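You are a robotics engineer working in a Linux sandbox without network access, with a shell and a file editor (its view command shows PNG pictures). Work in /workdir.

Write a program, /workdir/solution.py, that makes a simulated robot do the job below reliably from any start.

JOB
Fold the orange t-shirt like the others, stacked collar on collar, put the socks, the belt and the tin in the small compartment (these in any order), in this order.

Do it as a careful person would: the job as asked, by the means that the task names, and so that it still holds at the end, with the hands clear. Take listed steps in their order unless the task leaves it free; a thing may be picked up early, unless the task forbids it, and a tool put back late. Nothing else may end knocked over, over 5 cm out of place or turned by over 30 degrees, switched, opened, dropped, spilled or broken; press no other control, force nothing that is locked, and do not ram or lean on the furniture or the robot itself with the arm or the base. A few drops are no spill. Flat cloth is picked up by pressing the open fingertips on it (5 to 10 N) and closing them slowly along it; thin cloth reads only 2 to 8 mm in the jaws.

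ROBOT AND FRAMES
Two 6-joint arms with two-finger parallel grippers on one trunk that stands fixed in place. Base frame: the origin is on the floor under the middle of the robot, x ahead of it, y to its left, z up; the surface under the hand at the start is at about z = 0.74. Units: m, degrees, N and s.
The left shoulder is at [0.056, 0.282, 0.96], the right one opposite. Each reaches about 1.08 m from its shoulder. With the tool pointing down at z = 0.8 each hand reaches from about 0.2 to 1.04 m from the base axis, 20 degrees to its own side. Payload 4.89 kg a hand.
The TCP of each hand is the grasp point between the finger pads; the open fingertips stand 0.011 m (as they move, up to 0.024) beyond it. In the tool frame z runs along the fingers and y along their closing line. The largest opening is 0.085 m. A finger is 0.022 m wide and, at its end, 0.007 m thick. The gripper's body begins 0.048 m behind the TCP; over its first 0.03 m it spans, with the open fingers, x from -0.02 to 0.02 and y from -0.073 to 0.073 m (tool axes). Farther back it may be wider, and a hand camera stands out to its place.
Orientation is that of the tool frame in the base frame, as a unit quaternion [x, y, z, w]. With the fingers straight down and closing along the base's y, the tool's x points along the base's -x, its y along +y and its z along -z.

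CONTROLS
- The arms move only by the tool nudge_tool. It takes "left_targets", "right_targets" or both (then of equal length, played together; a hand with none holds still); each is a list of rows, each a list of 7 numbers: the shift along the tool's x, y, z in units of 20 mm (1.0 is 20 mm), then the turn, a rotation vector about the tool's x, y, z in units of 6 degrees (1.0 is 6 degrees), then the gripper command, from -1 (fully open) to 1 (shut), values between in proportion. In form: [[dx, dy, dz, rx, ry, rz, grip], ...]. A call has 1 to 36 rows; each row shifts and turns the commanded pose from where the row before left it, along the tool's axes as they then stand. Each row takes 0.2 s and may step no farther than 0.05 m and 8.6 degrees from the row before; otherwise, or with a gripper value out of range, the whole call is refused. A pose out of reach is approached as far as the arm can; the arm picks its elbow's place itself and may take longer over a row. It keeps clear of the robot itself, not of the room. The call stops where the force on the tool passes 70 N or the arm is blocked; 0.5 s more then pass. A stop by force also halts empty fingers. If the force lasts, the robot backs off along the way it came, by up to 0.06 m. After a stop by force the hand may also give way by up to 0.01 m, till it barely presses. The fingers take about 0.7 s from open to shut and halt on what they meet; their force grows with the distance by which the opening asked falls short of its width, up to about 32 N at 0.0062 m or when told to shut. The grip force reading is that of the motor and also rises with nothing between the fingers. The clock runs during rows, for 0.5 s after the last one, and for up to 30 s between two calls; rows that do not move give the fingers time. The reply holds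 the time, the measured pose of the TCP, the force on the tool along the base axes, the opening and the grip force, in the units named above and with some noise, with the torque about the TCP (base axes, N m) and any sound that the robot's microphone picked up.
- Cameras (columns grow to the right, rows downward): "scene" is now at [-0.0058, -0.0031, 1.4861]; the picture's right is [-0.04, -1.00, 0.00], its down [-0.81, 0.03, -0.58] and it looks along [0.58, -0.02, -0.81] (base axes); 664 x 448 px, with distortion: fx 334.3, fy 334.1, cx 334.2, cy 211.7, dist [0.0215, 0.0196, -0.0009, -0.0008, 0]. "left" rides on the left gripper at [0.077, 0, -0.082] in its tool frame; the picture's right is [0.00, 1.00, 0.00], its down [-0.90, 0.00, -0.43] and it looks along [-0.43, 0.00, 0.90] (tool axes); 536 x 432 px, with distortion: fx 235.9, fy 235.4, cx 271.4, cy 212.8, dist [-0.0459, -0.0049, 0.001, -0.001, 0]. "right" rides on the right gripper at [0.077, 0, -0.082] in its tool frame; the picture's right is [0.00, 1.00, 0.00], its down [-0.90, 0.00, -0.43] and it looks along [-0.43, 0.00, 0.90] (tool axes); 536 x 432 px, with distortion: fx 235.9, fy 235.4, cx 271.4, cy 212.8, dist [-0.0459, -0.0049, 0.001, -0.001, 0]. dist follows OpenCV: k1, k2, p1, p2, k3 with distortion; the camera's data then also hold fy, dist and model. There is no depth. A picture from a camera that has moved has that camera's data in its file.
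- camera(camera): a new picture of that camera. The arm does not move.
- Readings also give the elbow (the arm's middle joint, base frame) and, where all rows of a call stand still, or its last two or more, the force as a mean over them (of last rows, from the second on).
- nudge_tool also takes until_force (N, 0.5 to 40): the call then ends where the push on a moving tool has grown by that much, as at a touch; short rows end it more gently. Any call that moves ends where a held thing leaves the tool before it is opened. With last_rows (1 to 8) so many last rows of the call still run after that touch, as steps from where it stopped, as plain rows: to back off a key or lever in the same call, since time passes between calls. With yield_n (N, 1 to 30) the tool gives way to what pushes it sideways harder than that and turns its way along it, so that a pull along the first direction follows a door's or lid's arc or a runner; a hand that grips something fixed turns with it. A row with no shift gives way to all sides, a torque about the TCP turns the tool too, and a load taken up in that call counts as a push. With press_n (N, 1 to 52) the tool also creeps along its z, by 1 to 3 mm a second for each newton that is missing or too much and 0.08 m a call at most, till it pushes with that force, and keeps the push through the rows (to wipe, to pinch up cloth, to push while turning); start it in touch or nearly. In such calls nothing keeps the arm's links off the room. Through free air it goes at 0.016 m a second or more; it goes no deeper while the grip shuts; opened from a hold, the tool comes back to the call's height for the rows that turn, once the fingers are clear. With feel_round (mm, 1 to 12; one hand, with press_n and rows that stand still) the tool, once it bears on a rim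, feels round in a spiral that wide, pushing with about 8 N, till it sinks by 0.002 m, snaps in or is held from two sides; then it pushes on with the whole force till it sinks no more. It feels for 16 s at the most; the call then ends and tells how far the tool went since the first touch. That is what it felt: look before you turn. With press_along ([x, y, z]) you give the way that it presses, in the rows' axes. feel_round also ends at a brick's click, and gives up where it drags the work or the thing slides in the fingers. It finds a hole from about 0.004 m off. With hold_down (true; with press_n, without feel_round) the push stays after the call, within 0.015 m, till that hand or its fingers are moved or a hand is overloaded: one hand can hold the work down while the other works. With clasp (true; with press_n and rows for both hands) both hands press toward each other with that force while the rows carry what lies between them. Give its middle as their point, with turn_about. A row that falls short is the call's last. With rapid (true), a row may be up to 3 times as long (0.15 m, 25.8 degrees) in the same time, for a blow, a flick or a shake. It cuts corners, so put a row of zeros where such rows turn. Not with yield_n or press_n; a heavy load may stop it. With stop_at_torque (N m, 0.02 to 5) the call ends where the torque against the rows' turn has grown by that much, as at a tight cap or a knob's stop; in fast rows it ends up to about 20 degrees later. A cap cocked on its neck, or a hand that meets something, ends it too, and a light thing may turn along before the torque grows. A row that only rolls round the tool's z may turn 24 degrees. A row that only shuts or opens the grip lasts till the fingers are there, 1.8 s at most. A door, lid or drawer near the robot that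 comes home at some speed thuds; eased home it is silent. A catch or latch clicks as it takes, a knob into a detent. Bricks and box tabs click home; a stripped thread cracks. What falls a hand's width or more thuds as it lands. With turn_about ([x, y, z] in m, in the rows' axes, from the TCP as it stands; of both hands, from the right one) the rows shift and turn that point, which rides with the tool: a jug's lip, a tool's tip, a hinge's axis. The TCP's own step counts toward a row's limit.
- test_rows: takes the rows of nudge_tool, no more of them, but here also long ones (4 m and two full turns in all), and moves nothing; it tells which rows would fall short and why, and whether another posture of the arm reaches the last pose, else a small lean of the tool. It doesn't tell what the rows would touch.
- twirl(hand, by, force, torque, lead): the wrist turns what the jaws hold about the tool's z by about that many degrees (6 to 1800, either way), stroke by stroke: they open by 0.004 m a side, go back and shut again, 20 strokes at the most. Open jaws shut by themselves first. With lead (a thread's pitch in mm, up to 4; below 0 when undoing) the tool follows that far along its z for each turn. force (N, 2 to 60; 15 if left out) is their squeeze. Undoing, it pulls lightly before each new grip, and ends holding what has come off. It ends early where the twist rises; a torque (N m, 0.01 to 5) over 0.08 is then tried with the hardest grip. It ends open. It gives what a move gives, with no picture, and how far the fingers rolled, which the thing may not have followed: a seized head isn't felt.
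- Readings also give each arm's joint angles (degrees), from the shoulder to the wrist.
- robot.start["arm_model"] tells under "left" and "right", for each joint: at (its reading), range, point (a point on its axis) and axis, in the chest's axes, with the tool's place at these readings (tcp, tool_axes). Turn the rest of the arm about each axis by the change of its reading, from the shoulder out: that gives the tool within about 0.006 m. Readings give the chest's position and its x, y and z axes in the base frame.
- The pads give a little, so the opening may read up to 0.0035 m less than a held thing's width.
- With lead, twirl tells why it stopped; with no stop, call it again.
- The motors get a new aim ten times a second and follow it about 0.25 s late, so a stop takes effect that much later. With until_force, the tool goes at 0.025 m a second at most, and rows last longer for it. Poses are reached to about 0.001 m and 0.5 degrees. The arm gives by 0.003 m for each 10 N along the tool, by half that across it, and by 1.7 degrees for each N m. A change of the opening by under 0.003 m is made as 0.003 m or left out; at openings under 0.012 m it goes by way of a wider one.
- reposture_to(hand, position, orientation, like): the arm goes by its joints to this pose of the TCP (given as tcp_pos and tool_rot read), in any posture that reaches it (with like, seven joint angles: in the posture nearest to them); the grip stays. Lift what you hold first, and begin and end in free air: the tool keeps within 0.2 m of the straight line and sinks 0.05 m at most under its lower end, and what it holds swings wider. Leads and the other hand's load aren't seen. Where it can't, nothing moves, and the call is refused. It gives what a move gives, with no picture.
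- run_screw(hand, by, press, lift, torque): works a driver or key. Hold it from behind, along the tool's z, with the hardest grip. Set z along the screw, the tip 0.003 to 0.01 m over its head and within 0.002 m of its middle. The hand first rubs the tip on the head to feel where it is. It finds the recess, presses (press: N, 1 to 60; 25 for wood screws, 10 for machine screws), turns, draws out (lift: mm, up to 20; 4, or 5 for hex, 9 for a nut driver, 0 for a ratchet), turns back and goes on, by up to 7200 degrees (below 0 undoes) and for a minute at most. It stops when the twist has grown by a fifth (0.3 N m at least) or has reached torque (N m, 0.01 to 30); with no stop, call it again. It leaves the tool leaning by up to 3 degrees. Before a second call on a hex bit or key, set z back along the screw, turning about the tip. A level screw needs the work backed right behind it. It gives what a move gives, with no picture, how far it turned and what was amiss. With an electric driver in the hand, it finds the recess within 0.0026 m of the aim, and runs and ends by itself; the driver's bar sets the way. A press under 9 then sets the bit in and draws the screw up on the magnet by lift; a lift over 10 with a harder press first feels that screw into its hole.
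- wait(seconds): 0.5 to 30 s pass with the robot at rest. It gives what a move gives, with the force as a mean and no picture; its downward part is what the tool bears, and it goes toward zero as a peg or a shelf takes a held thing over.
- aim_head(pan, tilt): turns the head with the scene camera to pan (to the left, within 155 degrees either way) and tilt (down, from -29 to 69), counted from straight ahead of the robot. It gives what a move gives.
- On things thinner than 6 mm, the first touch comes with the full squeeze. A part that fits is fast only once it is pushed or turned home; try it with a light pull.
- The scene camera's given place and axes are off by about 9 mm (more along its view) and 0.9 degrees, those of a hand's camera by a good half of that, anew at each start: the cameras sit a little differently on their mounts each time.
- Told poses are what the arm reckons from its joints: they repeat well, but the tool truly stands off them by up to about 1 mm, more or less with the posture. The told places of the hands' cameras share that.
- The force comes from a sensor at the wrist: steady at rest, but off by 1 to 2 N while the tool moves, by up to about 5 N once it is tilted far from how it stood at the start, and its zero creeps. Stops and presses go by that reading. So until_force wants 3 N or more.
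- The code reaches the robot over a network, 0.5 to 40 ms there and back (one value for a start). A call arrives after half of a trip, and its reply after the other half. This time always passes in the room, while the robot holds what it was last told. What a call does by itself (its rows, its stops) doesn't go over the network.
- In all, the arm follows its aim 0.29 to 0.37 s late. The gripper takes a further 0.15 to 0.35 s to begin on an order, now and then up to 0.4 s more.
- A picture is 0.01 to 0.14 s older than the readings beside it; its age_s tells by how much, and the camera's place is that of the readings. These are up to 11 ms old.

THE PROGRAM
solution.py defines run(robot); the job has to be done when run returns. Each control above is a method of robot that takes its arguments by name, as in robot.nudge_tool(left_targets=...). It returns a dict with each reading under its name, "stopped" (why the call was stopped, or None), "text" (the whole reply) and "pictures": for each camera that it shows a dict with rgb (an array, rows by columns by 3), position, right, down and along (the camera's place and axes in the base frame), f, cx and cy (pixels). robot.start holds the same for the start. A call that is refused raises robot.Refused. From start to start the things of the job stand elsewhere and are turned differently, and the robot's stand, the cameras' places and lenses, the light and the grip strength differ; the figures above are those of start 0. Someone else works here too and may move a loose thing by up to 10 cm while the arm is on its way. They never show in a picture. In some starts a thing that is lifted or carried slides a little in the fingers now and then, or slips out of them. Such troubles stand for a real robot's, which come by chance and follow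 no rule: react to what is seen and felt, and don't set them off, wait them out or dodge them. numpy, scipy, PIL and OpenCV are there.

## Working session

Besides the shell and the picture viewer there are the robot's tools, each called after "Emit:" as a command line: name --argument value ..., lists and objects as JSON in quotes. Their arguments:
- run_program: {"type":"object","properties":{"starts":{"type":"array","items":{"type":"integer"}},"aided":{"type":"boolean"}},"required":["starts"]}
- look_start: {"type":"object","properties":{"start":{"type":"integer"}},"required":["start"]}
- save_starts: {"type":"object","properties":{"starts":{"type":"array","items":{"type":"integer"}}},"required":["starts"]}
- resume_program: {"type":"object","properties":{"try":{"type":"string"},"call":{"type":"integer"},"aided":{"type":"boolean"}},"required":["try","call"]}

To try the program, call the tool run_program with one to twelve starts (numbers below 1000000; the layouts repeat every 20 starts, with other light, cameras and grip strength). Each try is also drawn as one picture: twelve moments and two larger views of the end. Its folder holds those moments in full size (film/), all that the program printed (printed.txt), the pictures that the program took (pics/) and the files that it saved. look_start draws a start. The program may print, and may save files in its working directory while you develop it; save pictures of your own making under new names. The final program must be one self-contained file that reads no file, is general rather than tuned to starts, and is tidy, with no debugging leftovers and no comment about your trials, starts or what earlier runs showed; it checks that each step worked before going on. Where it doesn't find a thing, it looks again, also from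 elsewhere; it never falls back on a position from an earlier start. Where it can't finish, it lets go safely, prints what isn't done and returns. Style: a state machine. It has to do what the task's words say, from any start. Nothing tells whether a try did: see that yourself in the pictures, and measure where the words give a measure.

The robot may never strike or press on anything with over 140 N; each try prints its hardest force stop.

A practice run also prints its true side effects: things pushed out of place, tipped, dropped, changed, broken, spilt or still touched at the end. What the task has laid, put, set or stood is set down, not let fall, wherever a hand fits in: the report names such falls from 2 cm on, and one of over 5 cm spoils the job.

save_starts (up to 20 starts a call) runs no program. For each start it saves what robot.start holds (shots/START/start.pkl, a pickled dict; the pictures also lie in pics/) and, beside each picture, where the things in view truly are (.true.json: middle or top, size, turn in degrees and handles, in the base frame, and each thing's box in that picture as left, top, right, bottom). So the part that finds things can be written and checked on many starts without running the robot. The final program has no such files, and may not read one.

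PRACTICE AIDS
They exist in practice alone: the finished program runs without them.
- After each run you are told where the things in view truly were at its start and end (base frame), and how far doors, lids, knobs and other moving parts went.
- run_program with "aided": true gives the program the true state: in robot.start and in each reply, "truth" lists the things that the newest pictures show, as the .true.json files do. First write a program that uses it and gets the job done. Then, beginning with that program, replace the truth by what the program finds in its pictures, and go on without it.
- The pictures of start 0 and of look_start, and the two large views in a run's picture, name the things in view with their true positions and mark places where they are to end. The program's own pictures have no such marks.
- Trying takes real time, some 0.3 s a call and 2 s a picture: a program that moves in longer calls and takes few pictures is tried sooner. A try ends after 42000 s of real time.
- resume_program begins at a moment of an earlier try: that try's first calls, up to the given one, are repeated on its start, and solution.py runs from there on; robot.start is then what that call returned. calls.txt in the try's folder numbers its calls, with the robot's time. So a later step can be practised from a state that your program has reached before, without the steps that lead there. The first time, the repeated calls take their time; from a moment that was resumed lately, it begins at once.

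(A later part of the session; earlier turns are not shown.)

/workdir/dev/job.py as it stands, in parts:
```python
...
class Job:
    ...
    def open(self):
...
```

```bash
cd /workdir; python3 - <<'E'
from PIL import Image, ImageDraw
fs=['098','101','103','112','115','117','126','129','131','140','142','144','153']
W,H=402,324
im=Image.new('RGB',(W*4,H*4))
for i,f in enumerate(fs):
    a=Image.open(f'runs/020_start243/pics/{f}_left.png').convert('RGB').resize((W,H))
    ImageDraw.Draw(a).text((4,4),f,fill=(255,255,0))
    im.paste(a,((i%4)*W,(i//4)*H))
im.save('/tmp/b.png')
E
sed -n 76,130p runs/020_start243/calls.txt | tr '\n' ';'; echo; paste <(awk '{print $1,$2,$4}' runs/020_start258/calls.txt) <(awk '{print $1,$2,$4}' runs/020_start257/calls.txt) | sed -n 60,100p
```

```text
76 143.5 s nudge_tool;77 143.6 s camera;78 145.9 s nudge_tool;79 145.9 s camera;80 149.2 s nudge_tool;81 149.3 s camera;82 151.2 s nudge_tool;83 151.2 s camera;84 152.8 s nudge_tool;85 154.7 s nudge_tool;86 156.6 s nudge_tool;87 160.6 s nudge_tool;88 163.3 s nudge_tool;89 165.4 s nudge_tool;90 166.8 s nudge_tool;91 166.8 s camera;92 169.3 s nudge_tool;93 169.3 s camera;94 170.7 s nudge_tool;95 170.7 s camera;96 172.4 s nudge_tool;97 174.3 s nudge_tool;98 176.0 s nudge_tool;99 178.2 s nudge_tool;100 180.9 s nudge_tool;101 183.0 s nudge_tool;102 185.1 s nudge_tool;103 185.1 s camera;104 188.3 s nudge_tool;105 188.3 s camera;106 189.6 s nudge_tool;107 189.7 s camera;108 191.3 s nudge_tool;109 193.2 s nudge_tool;110 194.7 s nudge_tool;111 196.2 s nudge_tool;112 197.8 s nudge_tool;113 199.5 s nudge_tool;114 200.9 s nudge_tool;115 201.0 s camera;116 204.2 s nudge_tool;117 204.2 s camera;118 206.4 s nudge_tool;119 206.4 s camera;120 207.5 s nudge_tool;121 209.4 s nudge_tool;122 211.2 s nudge_tool;123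 213.6 s nudge_tool;124 216.3 s nudge_tool;125 218.3 s nudge_tool;126 220.4 s nudge_tool;127 220.4 s camera;128 223.6 s nudge_tool;
60 113.7 nudge_tool	60 108.5 camera
61 116.4 nudge_tool	61 108.6 camera
62 116.4 camera	62 111.1 nudge_tool
63 116.4 camera	63 111.2 camera
64 118.8 nudge_tool	64 114.5 nudge_tool
65 118.8 camera	65 114.5 camera
66 122.5 nudge_tool	66 114.5 camera
67 122.5 camera	67 116.3 nudge_tool
68 122.5 camera	68 122.6 nudge_tool
69 124.1 nudge_tool	69 127.2 nudge_tool
70 127.7 nudge_tool	70 130.3 nudge_tool
71 131.7 nudge_tool	71 132.8 nudge_tool
72 134.7 nudge_tool	72 135.3 nudge_tool
73 136.9 nudge_tool	73 135.4 camera
74 140.0 nudge_tool	74 138.4 nudge_tool
75 140.0 camera	75 138.5 camera
76 143.3 nudge_tool	76 141.8 nudge_tool
77 143.3 camera	77 141.9 camera
78 147.2 nudge_tool	78 143.9 nudge_tool
79 147.2 camera	79 144.0 camera
80 149.2 nudge_tool	80 146.2 nudge_tool
81 149.2 camera	81 146.3 camera
82 151.8 nudge_tool	82 147.9 nudge_tool
83 151.8 camera	83 147.9 camera
84 153.6 nudge_tool	84 149.1 nudge_tool
85 153.6 camera	85 151.1 nudge_tool
86 155.2 nudge_tool	86 153.0 nudge_tool
87 157.1 nudge_tool	87 156.0 nudge_tool
88 158.9 nudge_tool	88 158.7 nudge_tool
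89 161.9 nudge_tool	89 160.9 nudge_tool
90 164.5 nudge_tool	90 162.2 nudge_tool
91 166.5 nudge_tool	91 162.3 camera
92 167.8 nudge_tool	92 164.7 nudge_tool
93 167.8 camera	93 164.7 camera
94 171.3 nudge_tool	94 166.1 nudge_tool
95 171.3 camera	95 166.1 camera
96 173.5 nudge_tool	96 167.3 nudge_tool
97 173.5 camera	97 169.3 nudge_tool
98 174.5 nudge_tool	98 171.1 nudge_tool
99 176.4 nudge_tool	99 173.8 nudge_tool
100 178.2 nudge_tool	100 176.7 nudge_tool
```

View /tmp/b.png

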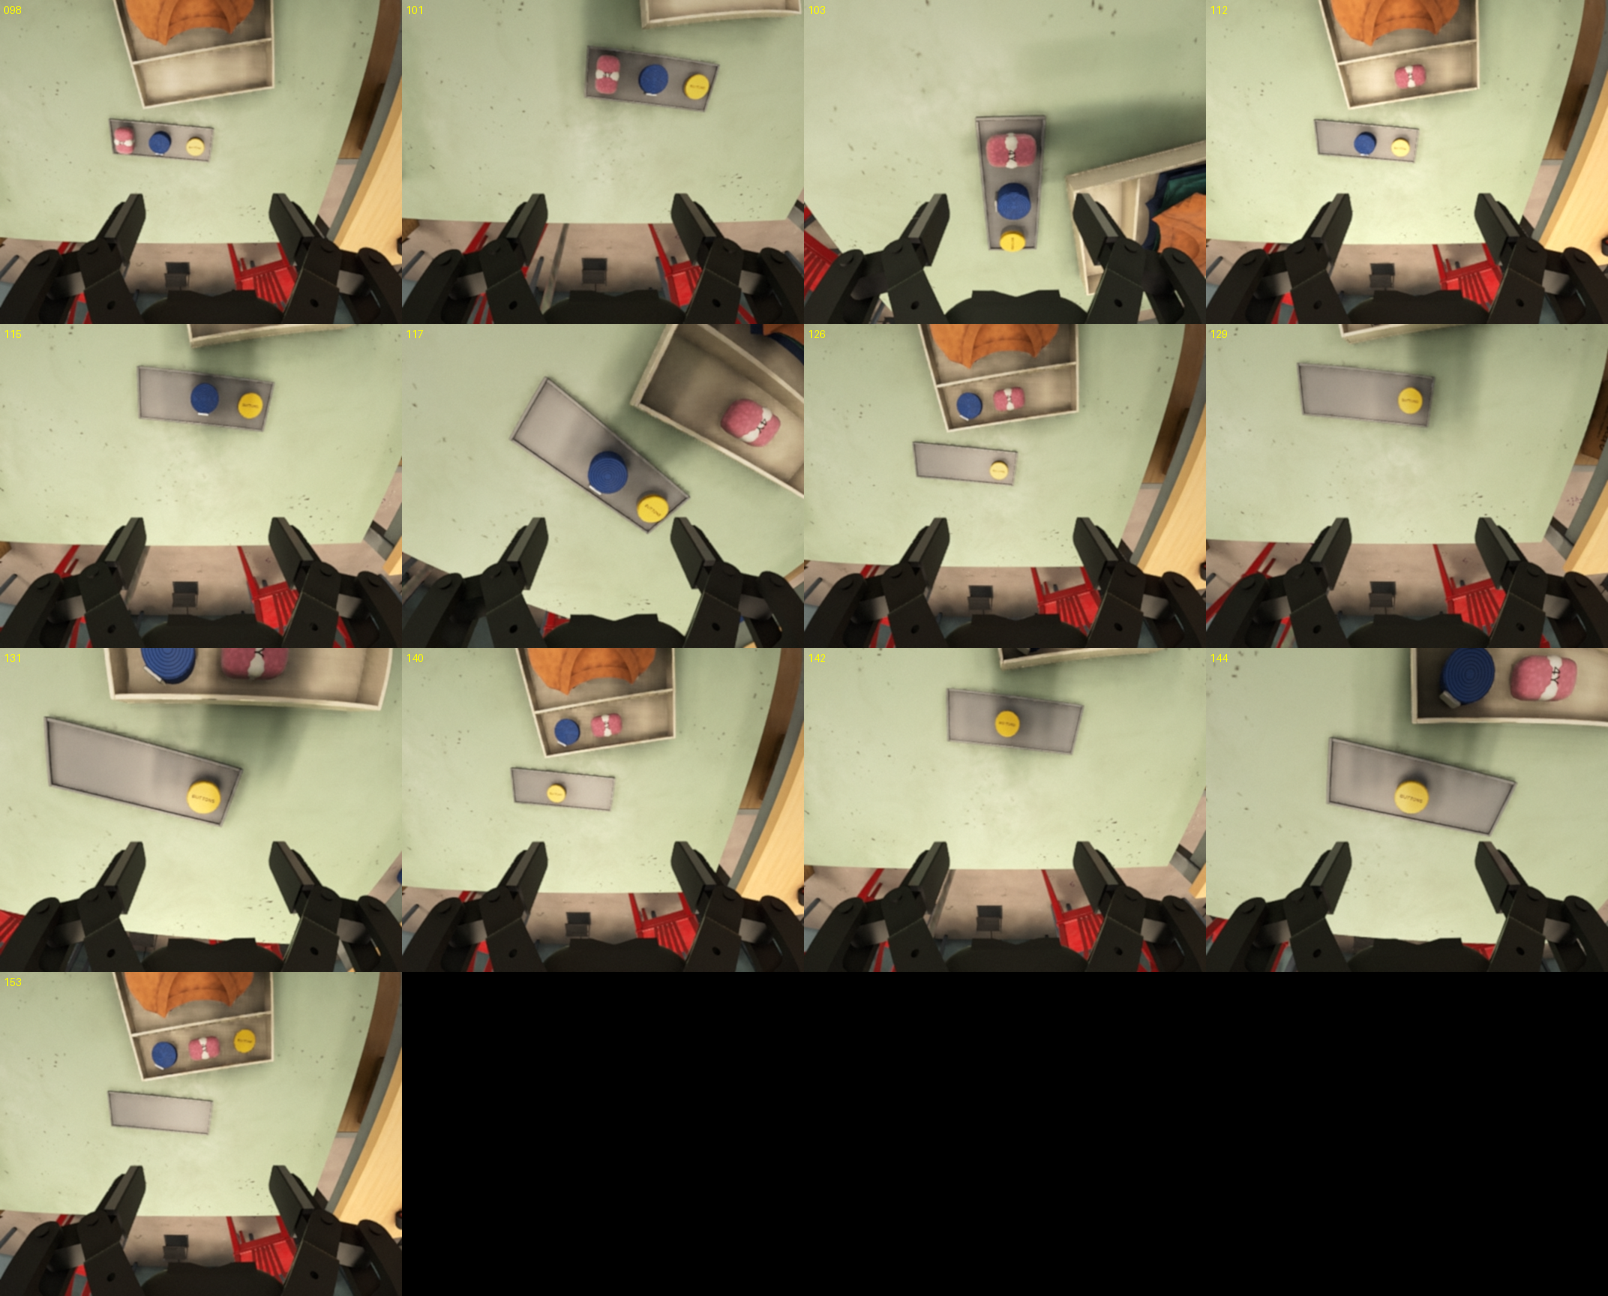

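```bash
cd /workdir; paste <(awk '{print $1,$2,$4}' runs/020_start258/calls.txt) <(awk '{print $1,$2,$4}' runs/020_start257/calls.txt) | sed -n 14,62p; wc -l solution.py; grep -n "^class \|^def \|    def " solution.py | sed -n 1,200p
```

```text
14 10.6 camera	14 11.8 camera
15 24.2 nudge_tool	15 22.8 nudge_tool
16 24.2 camera	16 22.8 camera
17 24.2 camera	17 22.9 camera
18 25.9 nudge_tool	18 25.6 nudge_tool
19 32.0 nudge_tool	19 27.7 nudge_tool
20 34.9 nudge_tool	20 30.6 nudge_tool
21 39.6 nudge_tool	21 35.5 nudge_tool
22 39.6 camera	22 35.5 camera
23 42.8 nudge_tool	23 39.5 nudge_tool
24 45.6 nudge_tool	24 43.1 nudge_tool
25 47.2 nudge_tool	25 44.9 nudge_tool
26 50.7 nudge_tool	26 48.1 nudge_tool
27 50.7 camera	27 48.1 camera
28 50.7 camera	28 48.1 camera
29 56.1 nudge_tool	29 51.1 nudge_tool
30 56.2 camera	30 51.1 camera
31 56.2 camera	31 51.2 camera
32 57.8 nudge_tool	32 52.9 nudge_tool
33 59.8 nudge_tool	33 56.4 nudge_tool
34 66.3 nudge_tool	34 62.9 nudge_tool
35 70.9 nudge_tool	35 67.0 nudge_tool
36 72.5 nudge_tool	36 69.9 nudge_tool
37 75.6 nudge_tool	37 73.1 nudge_tool
38 75.6 camera	38 73.1 camera
39 75.6 camera	39 73.2 camera
40 78.6 nudge_tool	40 75.8 nudge_tool
41 78.6 camera	41 75.8 camera
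42 78.6 camera	42 75.8 camera
43 80.2 nudge_tool	43 77.6 nudge_tool
44 83.0 nudge_tool	44 79.7 nudge_tool
45 85.8 nudge_tool	45 82.4 nudge_tool
46 88.2 nudge_tool	46 84.8 nudge_tool
47 89.8 nudge_tool	47 86.5 nudge_tool
48 92.5 nudge_tool	48 88.7 nudge_tool
49 92.5 camera	49 88.7 camera
50 92.5 camera	50 88.8 camera
51 95.0 nudge_tool	51 91.4 nudge_tool
52 95.0 camera	52 91.4 camera
53 95.0 camera	53 91.4 camera
54 96.7 nudge_tool	54 93.2 nudge_tool
55 102.9 nudge_tool	55 99.5 nudge_tool
56 104.1 nudge_tool	56 102.3 nudge_tool
57 106.9 nudge_tool	57 104.6 nudge_tool
58 109.6 nudge_tool	58 106.3 nudge_tool
59 111.8 nudge_tool	59 108.5 nudge_tool
60 113.7 nudge_tool	60 108.5 camera
61 116.4 nudge_tool	61 108.6 camera
62 116.4 camera	62 111.1 nudge_tool
1571 solution.py
28:def unit(deg):
32:def heading(v):
36:def nearest(angle, to, period=360.0):
40:def turned(deg):
45:def norm(v):
49:def pose(xy, z, yaw, lean=(0.0, 0.0), gap=0.0):
56:def moved(q, rise=0.0, shift=(0.0, 0.0), gap=None):
60:def frames(poses):
68:class Arm:
72:    def __init__(self, hand):
76:    def chain(self, poses):
95:    def slack(self, poses):
101:    def balls(self, poses):
120:    def unwound(self, q):
126:    def leaning(self, q, axis=None, want=0.008):
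140:def clearance(left, right):
142:    def gap(one, other, first=slice(None), second=slice(None)):
150:def stepped(path, step=0.045, turn=7.5):
163:def margin(rows, room=None):
173:class Grid:
176:    def __init__(self, centre, reach, cell, yaw=0.0):
183:    def world(self, cells):
186:    def cells(self, xy):
189:    def read(self, image, xy):
193:class Camera:
196:    def __init__(self):
201:class View:
206:    def __init__(self, picture, camera):
216:    def placed(self):
221:    def pixels(self, xy, z):
234:    def rays(self, pixels):
238:    def meet(self, rays, z):
243:    def plan(self, grid, z):
250:    def slant(self, xy, z=TABLE):
255:def tint(image, blur=0.0):
263:def disc(radius):
267:def opened(mask, radius):
271:def closed(mask, radius):
275:def grown(mask, radius):
279:def largest(mask):
284:def meeting(mask, other):
290:def outline(grid, mask):
297:def is_table(image, blur=1.2):
302:def is_orange(image):
307:def balance(views):
323:def table_matches(views, search):
353:def calibrate(views):
358:    def adopt(mounts):
362:    def misfit(mounts, matches):
378:def mosaic(views, grid, z):
386:def level_of(views, grid, region, levels):
388:    def agreement(z):
399:def crossing(places, values, level):
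405:def is_yellow(image):
410:def is_pink(image):
415:def is_blue(image):
420:def is_teal(image):
425:class Pile:
429:    def __init__(self, views, centre):
453:    def find(views):
461:class Box:
465:    def __init__(self, views, pile):
474:    def track(self, views):
486:    def fit(self, views, far, yaw, widths, depths):
508:    def local(self, xy):
511:    def covers(self, xy, extra=0.0):
515:    def slot(self, across):
519:    def holds(self, xy):
524:    def free_slot(self, items):
531:class Room:
535:    def __init__(self, views):
547:    def distance(self, mask):
553:    def furnish(self, shirt, box):
562:    def hides(self, view, xy, z):
571:    def room_for_cloth(self, xy):
576:    def room_for_hand(self, hand, poses):
588:class Item:
592:    def __init__(self, points):
600:    def find(name, views, grid, allowed):
616:class Shirt:
620:    def __init__(self, views, centre, room, allowed, z=TABLE + 0.003, reach=0.42, warmth=0.38):
655:    def print_in(self, cloth):
663:    def find(views, allowed):
670:    def covers(self, xy):
673:    def still_at(self, view, xy):
680:    def corners(self, span, least):
686:    def stretch(self, start, stop):
689:    def hem(self):
707:    def tip(self, k):
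716:    def ends(self, tried):
724:        def merit(pair):
734:    def reach(self, start, way):
740:    def extents(self, origin, yaw, side, stations):
744:    def neck(self, yaw):
760:def straight(stations, values):
766:class Spine:
769:    def __init__(self, shirt, origin, yaw):
778:    def through(shirt, tail, origin):
781:    def place(self, along, across=0.0):
784:    def edge(self, side, along):
787:    def width(self, along):
790:    def middle(self, along):
794:    def fold_ends(self, side):
802:def shows_print(view, left, right):
815:class Trouble(Exception):
819:class Slip(Trouble):
822:    def __init__(self, rest):
830:class Body:
835:    def __init__(self, robot):
841:    def call(self, control, **arguments):
850:    def width(self, hand):
853:    def force(self, hand):
856:    def frame(self, hand):
860:    def at(self, hand):
868:    def stance(self, hands=HANDS):
871:    def holds(self, hand):
874:    def targets(self, hand, poses):
884:    def follow(self, path, step=0.045, turn=7.5, **options):
903:    def carry(self, path, step=0.045, **options):
910:    def set_down(self, path, step=0.045):
916:    def travel(self, goals):
930:    def view(self, camera):
933:    def look(self, stance, hands=None):
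941:    def pinch(self, grips, thick, enough):
970:def lifted(stance, rise, gap=None):
974:def backed(stance, rise):
979:def reachable(stance):
983:def grip_at(hand, xy, yaw, gap=PINCH, z=TABLE, lean=(0.0, 0.0)):
988:def pair(middle, facing, span, z, twists=(0, 0), lean=(0.0, 0.0)):
995:def bearings(stance):
1001:def swing(start, goal):
1013:def withdrawal(stance, away, gap=0.03, unlean=0.0):
1022:def end_grips(ends, centre):
1033:def sleeve_lay(centre, yaw, backward, span=SLEEVE_SPAN):
1041:def hem_grips(corners, swapped=False, inward=0.0):
1051:def hem_lay(centre, yaw, backward, twists, span):
1059:def side_fold(shoulder, hem, side, far, drag):
1065:    def stance(rise, inward, tilt=0.0):
1074:def half_grips(room, middle, yaw, width):
1083:def splay(span):
1088:def half_lay(pile, grips, hang):
1098:    def lay(lean, apart):
1101:        def stance(along, high, part, closer=0.0):
1110:    def merit(path):
1118:def trail(grip, centre, yaw):
1120:    def stance(xy, high):
1128:def item_grip(item, others, box):
1133:    def merit(q):
1143:def footprint(*half):
1155:def strain(room, *paths):
1165:def best_place(room, shape, yaws, cost):
1183:def best_side_fold(room, shoulder, hem, side, drag):
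1190:def plan_sleeve_lay(room, backward):
1191:    def cost(centre, yaw):
1198:def plan_hem_lay(room, backward, twists, span):
1199:    def cost(centre, yaw):
1214:class State(Enum):
1246:class Job:
1247:    def __init__(self, robot):
1258:    def run(self):
1273:    def may(self, state):
1276:    def finish(self):
1285:    def let_go(self):
1308:    def on_table(self, xy):
1311:    def sweep(self, shift):
1318:    def look_down(self, xy, z, yaw=0.0):
1322:    def observe(self):
1340:    def find_box(self):
1349:    def find_items(self, views, centre, reach):
1358:    def within_reach(self, grips, spare=-0.01):
1361:    def take(self, grips, thick=0.002, enough=0.0027):
1372:    def survey(self):
1393:    def inspect(self):
1397:    def assess(self):
1416:    def open(self):
1438:    def spread(self):
1457:    def unfolded(self):
1461:    def fold_side(self):
1472:    def check_side(self):
1488:    def stack(self):
1499:    def check_stack(self):
1517:    def unstack(self):
1525:    def check_items(self):
1531:    def fetch(self):
1570:def run(robot):
```

View /workdir/runs/020_start258/film.png

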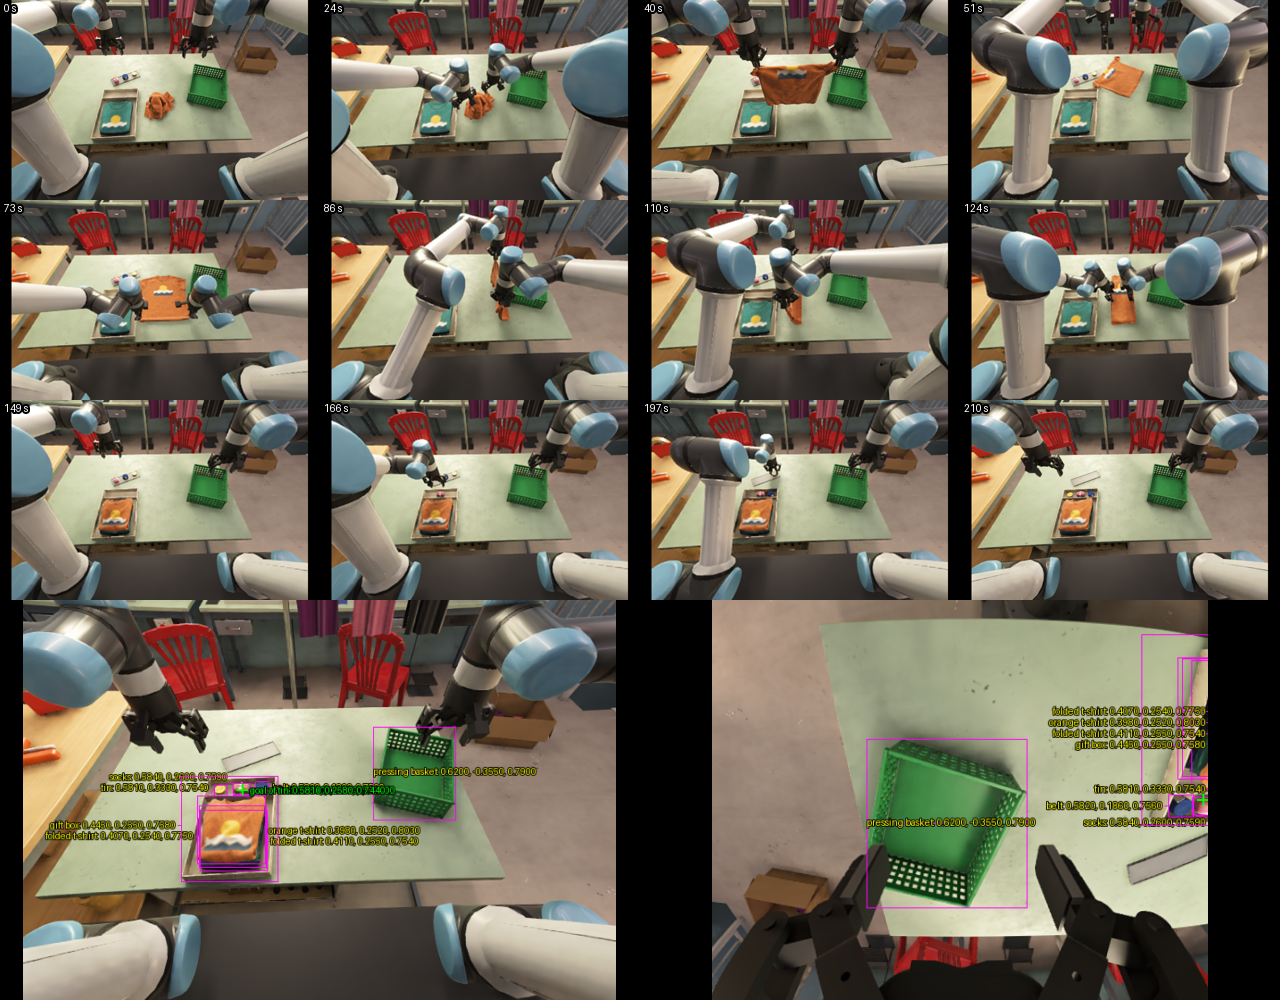

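```bash
cd /workdir; sed -n 903,968p solution.py; sed -n 1525,1571p solution.py; python3 -m py_compile solution.py && echo compiles; grep -n "open(\|truth\|pickle\|savez\|imwrite" solution.py
```

```text
    def carry(self, path, step=0.045, **options):
        """Follows a path with cloth, and goes on if a pinch gives way, so that the cloth still comes to lie."""
        try:
            self.follow(path, step, **options)
        except Slip as slip:
            self.carry(slip.rest, step, **options)

    def set_down(self, path, step=0.045):
        """Follows a path that lays cloth down and, once that has come to rest, the part that lets it go."""
        shut = [stance for stance in path if stance["left"][6] == 0]
        self.carry(shut, step)
        self.follow(path[len(shut):])

    def travel(self, goals):
        """Takes empty hands to poses: together where the arms stay clear, else in turn."""
        there = {**self.stance(), **goals}
        here = {hand: moved(self.at(hand), gap=there[hand][6]) for hand in HANDS}
        start, end = ({h: ARMS[h].leaning(moved(q, max(0.0, self.CRUISE - q[2]))) for h, q in s.items()}
                      for s in (here, there))
        vias = [[], *([{**start, h: end[h]}] for h in HANDS), [PARKED],
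                *([{**start, h: PARKED[h]}, {**end, h: PARKED[h]}] for h in HANDS)]
        routes = [[there]] + [[start, *via, end, there] for via in vias]
        need = min(0.02, *(margin(stepped([s, s]), self.room) for s in (here, there))) - 0.004
        route = max(routes, key=lambda r: min(need, margin(stepped([here] + r, 0.03, 10), self.room)))
        self.gaps.update({hand: q[6] for hand, q in here.items()})
        self.follow(route, 0.07, 16, rapid=True)

    def view(self, camera):
        return View(self.call("camera", camera=camera)["pictures"][camera], self.cameras[camera])

    def look(self, stance, hands=None):
        """Pictures from a stance, with the fingers wide open."""
        hands = hands or list(stance)
        self.travel({hand: ARMS[hand].leaning(moved(q, gap=FULL)) for hand, q in stance.items()})
        if min(self.width(hand) for hand in hands) < FULL - 0.004:
            self.call("wait", seconds=0.5)
        return [self.view(hand) for hand in hands]

    def pinch(self, grips, thick, enough):
        """Presses the open fingertips on cloth and shuts them; a hand that catches too little tries again, harder."""
        thin = grips
        for press, rises in ((self.PRESS, (0.04, 0.016, 0, 0)), (self.PRESS + 3, (0, 0.006, 0))):
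            if thin:
                self.follow([backed(lifted(thin, thick + 0.004), rise) for rise in rises])
                self.follow([lifted(thin, thick + rise) for rise in (0.001, -0.001, -0.001)] + [lifted(thin, thick - 0.001, 0.0)],
                            press_n=press)
                thin = {hand: q for hand, q in thin.items() if self.width(hand) < enough}
        if not all(self.holds(hand) for hand in grips):
            raise Trouble("a pinch did not hold the cloth")


# ---------------------------------------------------------------- ways to move cloth

PINCH = 0.036                       # the opening before a pinch
LENGTH, WIDTH, CHEST = 0.41, 0.322, 0.123   # the flat shirt's body, and from its neck to the print's sun
SLEEVE_SPAN = 0.38                  # between the hands, when they hold it by the sleeves' ends
HEM_INSET = 0.018, 0.02             # a pinch at a hem corner: in from the hem, in from the side
FOLD_LINE = 0.077, 0.081            # a side fold's distance from the middle: at the shoulder, at the hem
FOLD_RISE, FOLD_TILT, FOLD_DRAG = 0.18, 20, (0.02, 0.007)
HALF_INSET, HALF_GAP = 0.015, 0.07  # the pinch for the half fold: in from the strip's edges, and its opening
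OVERLAP = 0.012                     # how much longer the strip's upper half is than its lower one
TUCK = 0.034                        # how much closer together the hands hold the strip while it hangs
FLARE = 1.2                         # degrees to lay it askew, as the side folded first opens more while it hangs
CARRY = 0.044                       # how high an item is lifted: just over the box's rim
GATHER = 0.015                      # how much of the cloth's length a pinch takes up on either side

    def check_items(self):
        seen = self.find_items(self.find_box(), self.box.slot(0), (0.2, 0.25))
        self.items.update(seen)
        self.boxed = {name: item for name, item in seen.items() if self.box.holds(item.centre)}
        return State.DONE if len(self.boxed) == len(ITEMS) else State.FETCH

    def fetch(self):
        body, box = self.body, self.box
        name = next(name for name in ITEMS if name not in self.boxed)
        seen = {}
        if name in self.items:
            place = self.items[name].centre
            seen = self.find_items(self.look_down(place, 0.96), place, (0.2, 0.2))
        if name not in seen:
            self.items.pop(name, None)
            self.items.update(self.find_items(self.sweep(0.02 * (self.visits[State.FETCH] % 4)), (0.62, 0.1), (0.45, 0.7)))
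            raise Trouble(f"the {name} was not where it had been")
        self.items.update(seen)
        item = seen.pop(name)
        grip = item_grip(item, seen.values(), box)
        again = self.find_items(body.look({"left": moved(grip, 0.09)}), item.centre, (0.12, 0.12)).get(name)
        if not again or norm(again.centre - item.centre) > 0.012:
            raise Trouble(f"the {name} has been moved")
        body.follow([{"left": moved(grip, rise)} for rise in (0.05, 0.032)])
        if not body.follow([{"left": grip}], until_force=5):
            raise Trouble(f"the fingers met something beside the {name}")
        body.follow([{"left": moved(grip, gap=0.0)}])
        held = body.width("left")
        if held < 0.015:
            body.follow([{"left": grip}])
            raise Trouble(f"the fingers missed the {name}")
        up = moved(grip, CARRY, gap=0.0)
        behind = -box.depth / 2 - box.local(item.centre)[0]
        beside = ARMS["left"].leaning(moved(up, shift=unit(box.yaw) * max(0.0, behind)))
        slot = grip_at("left", box.free_slot(self.boxed.values()), box.yaw, 0.0, grip[2])
        way = [{"left": q} for q in (up, beside, moved(slot, CARRY))]
        body.follow(way, 0.04)
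        body.follow([{"left": moved(slot, -0.004)}], until_force=4)
        if body.at("left")[2] > slot[2] + 0.02:
            body.follow(way[::-1], 0.04)
            raise Trouble(f"the {name} met the rim")
        body.follow(withdrawal(body.stance(["left"]), {"left": np.zeros(2)}, held + 0.012))
        return State.CHECK_ITEMS


def run(robot):
    Job(robot).run()
compiles
1416:    def open(self):
```

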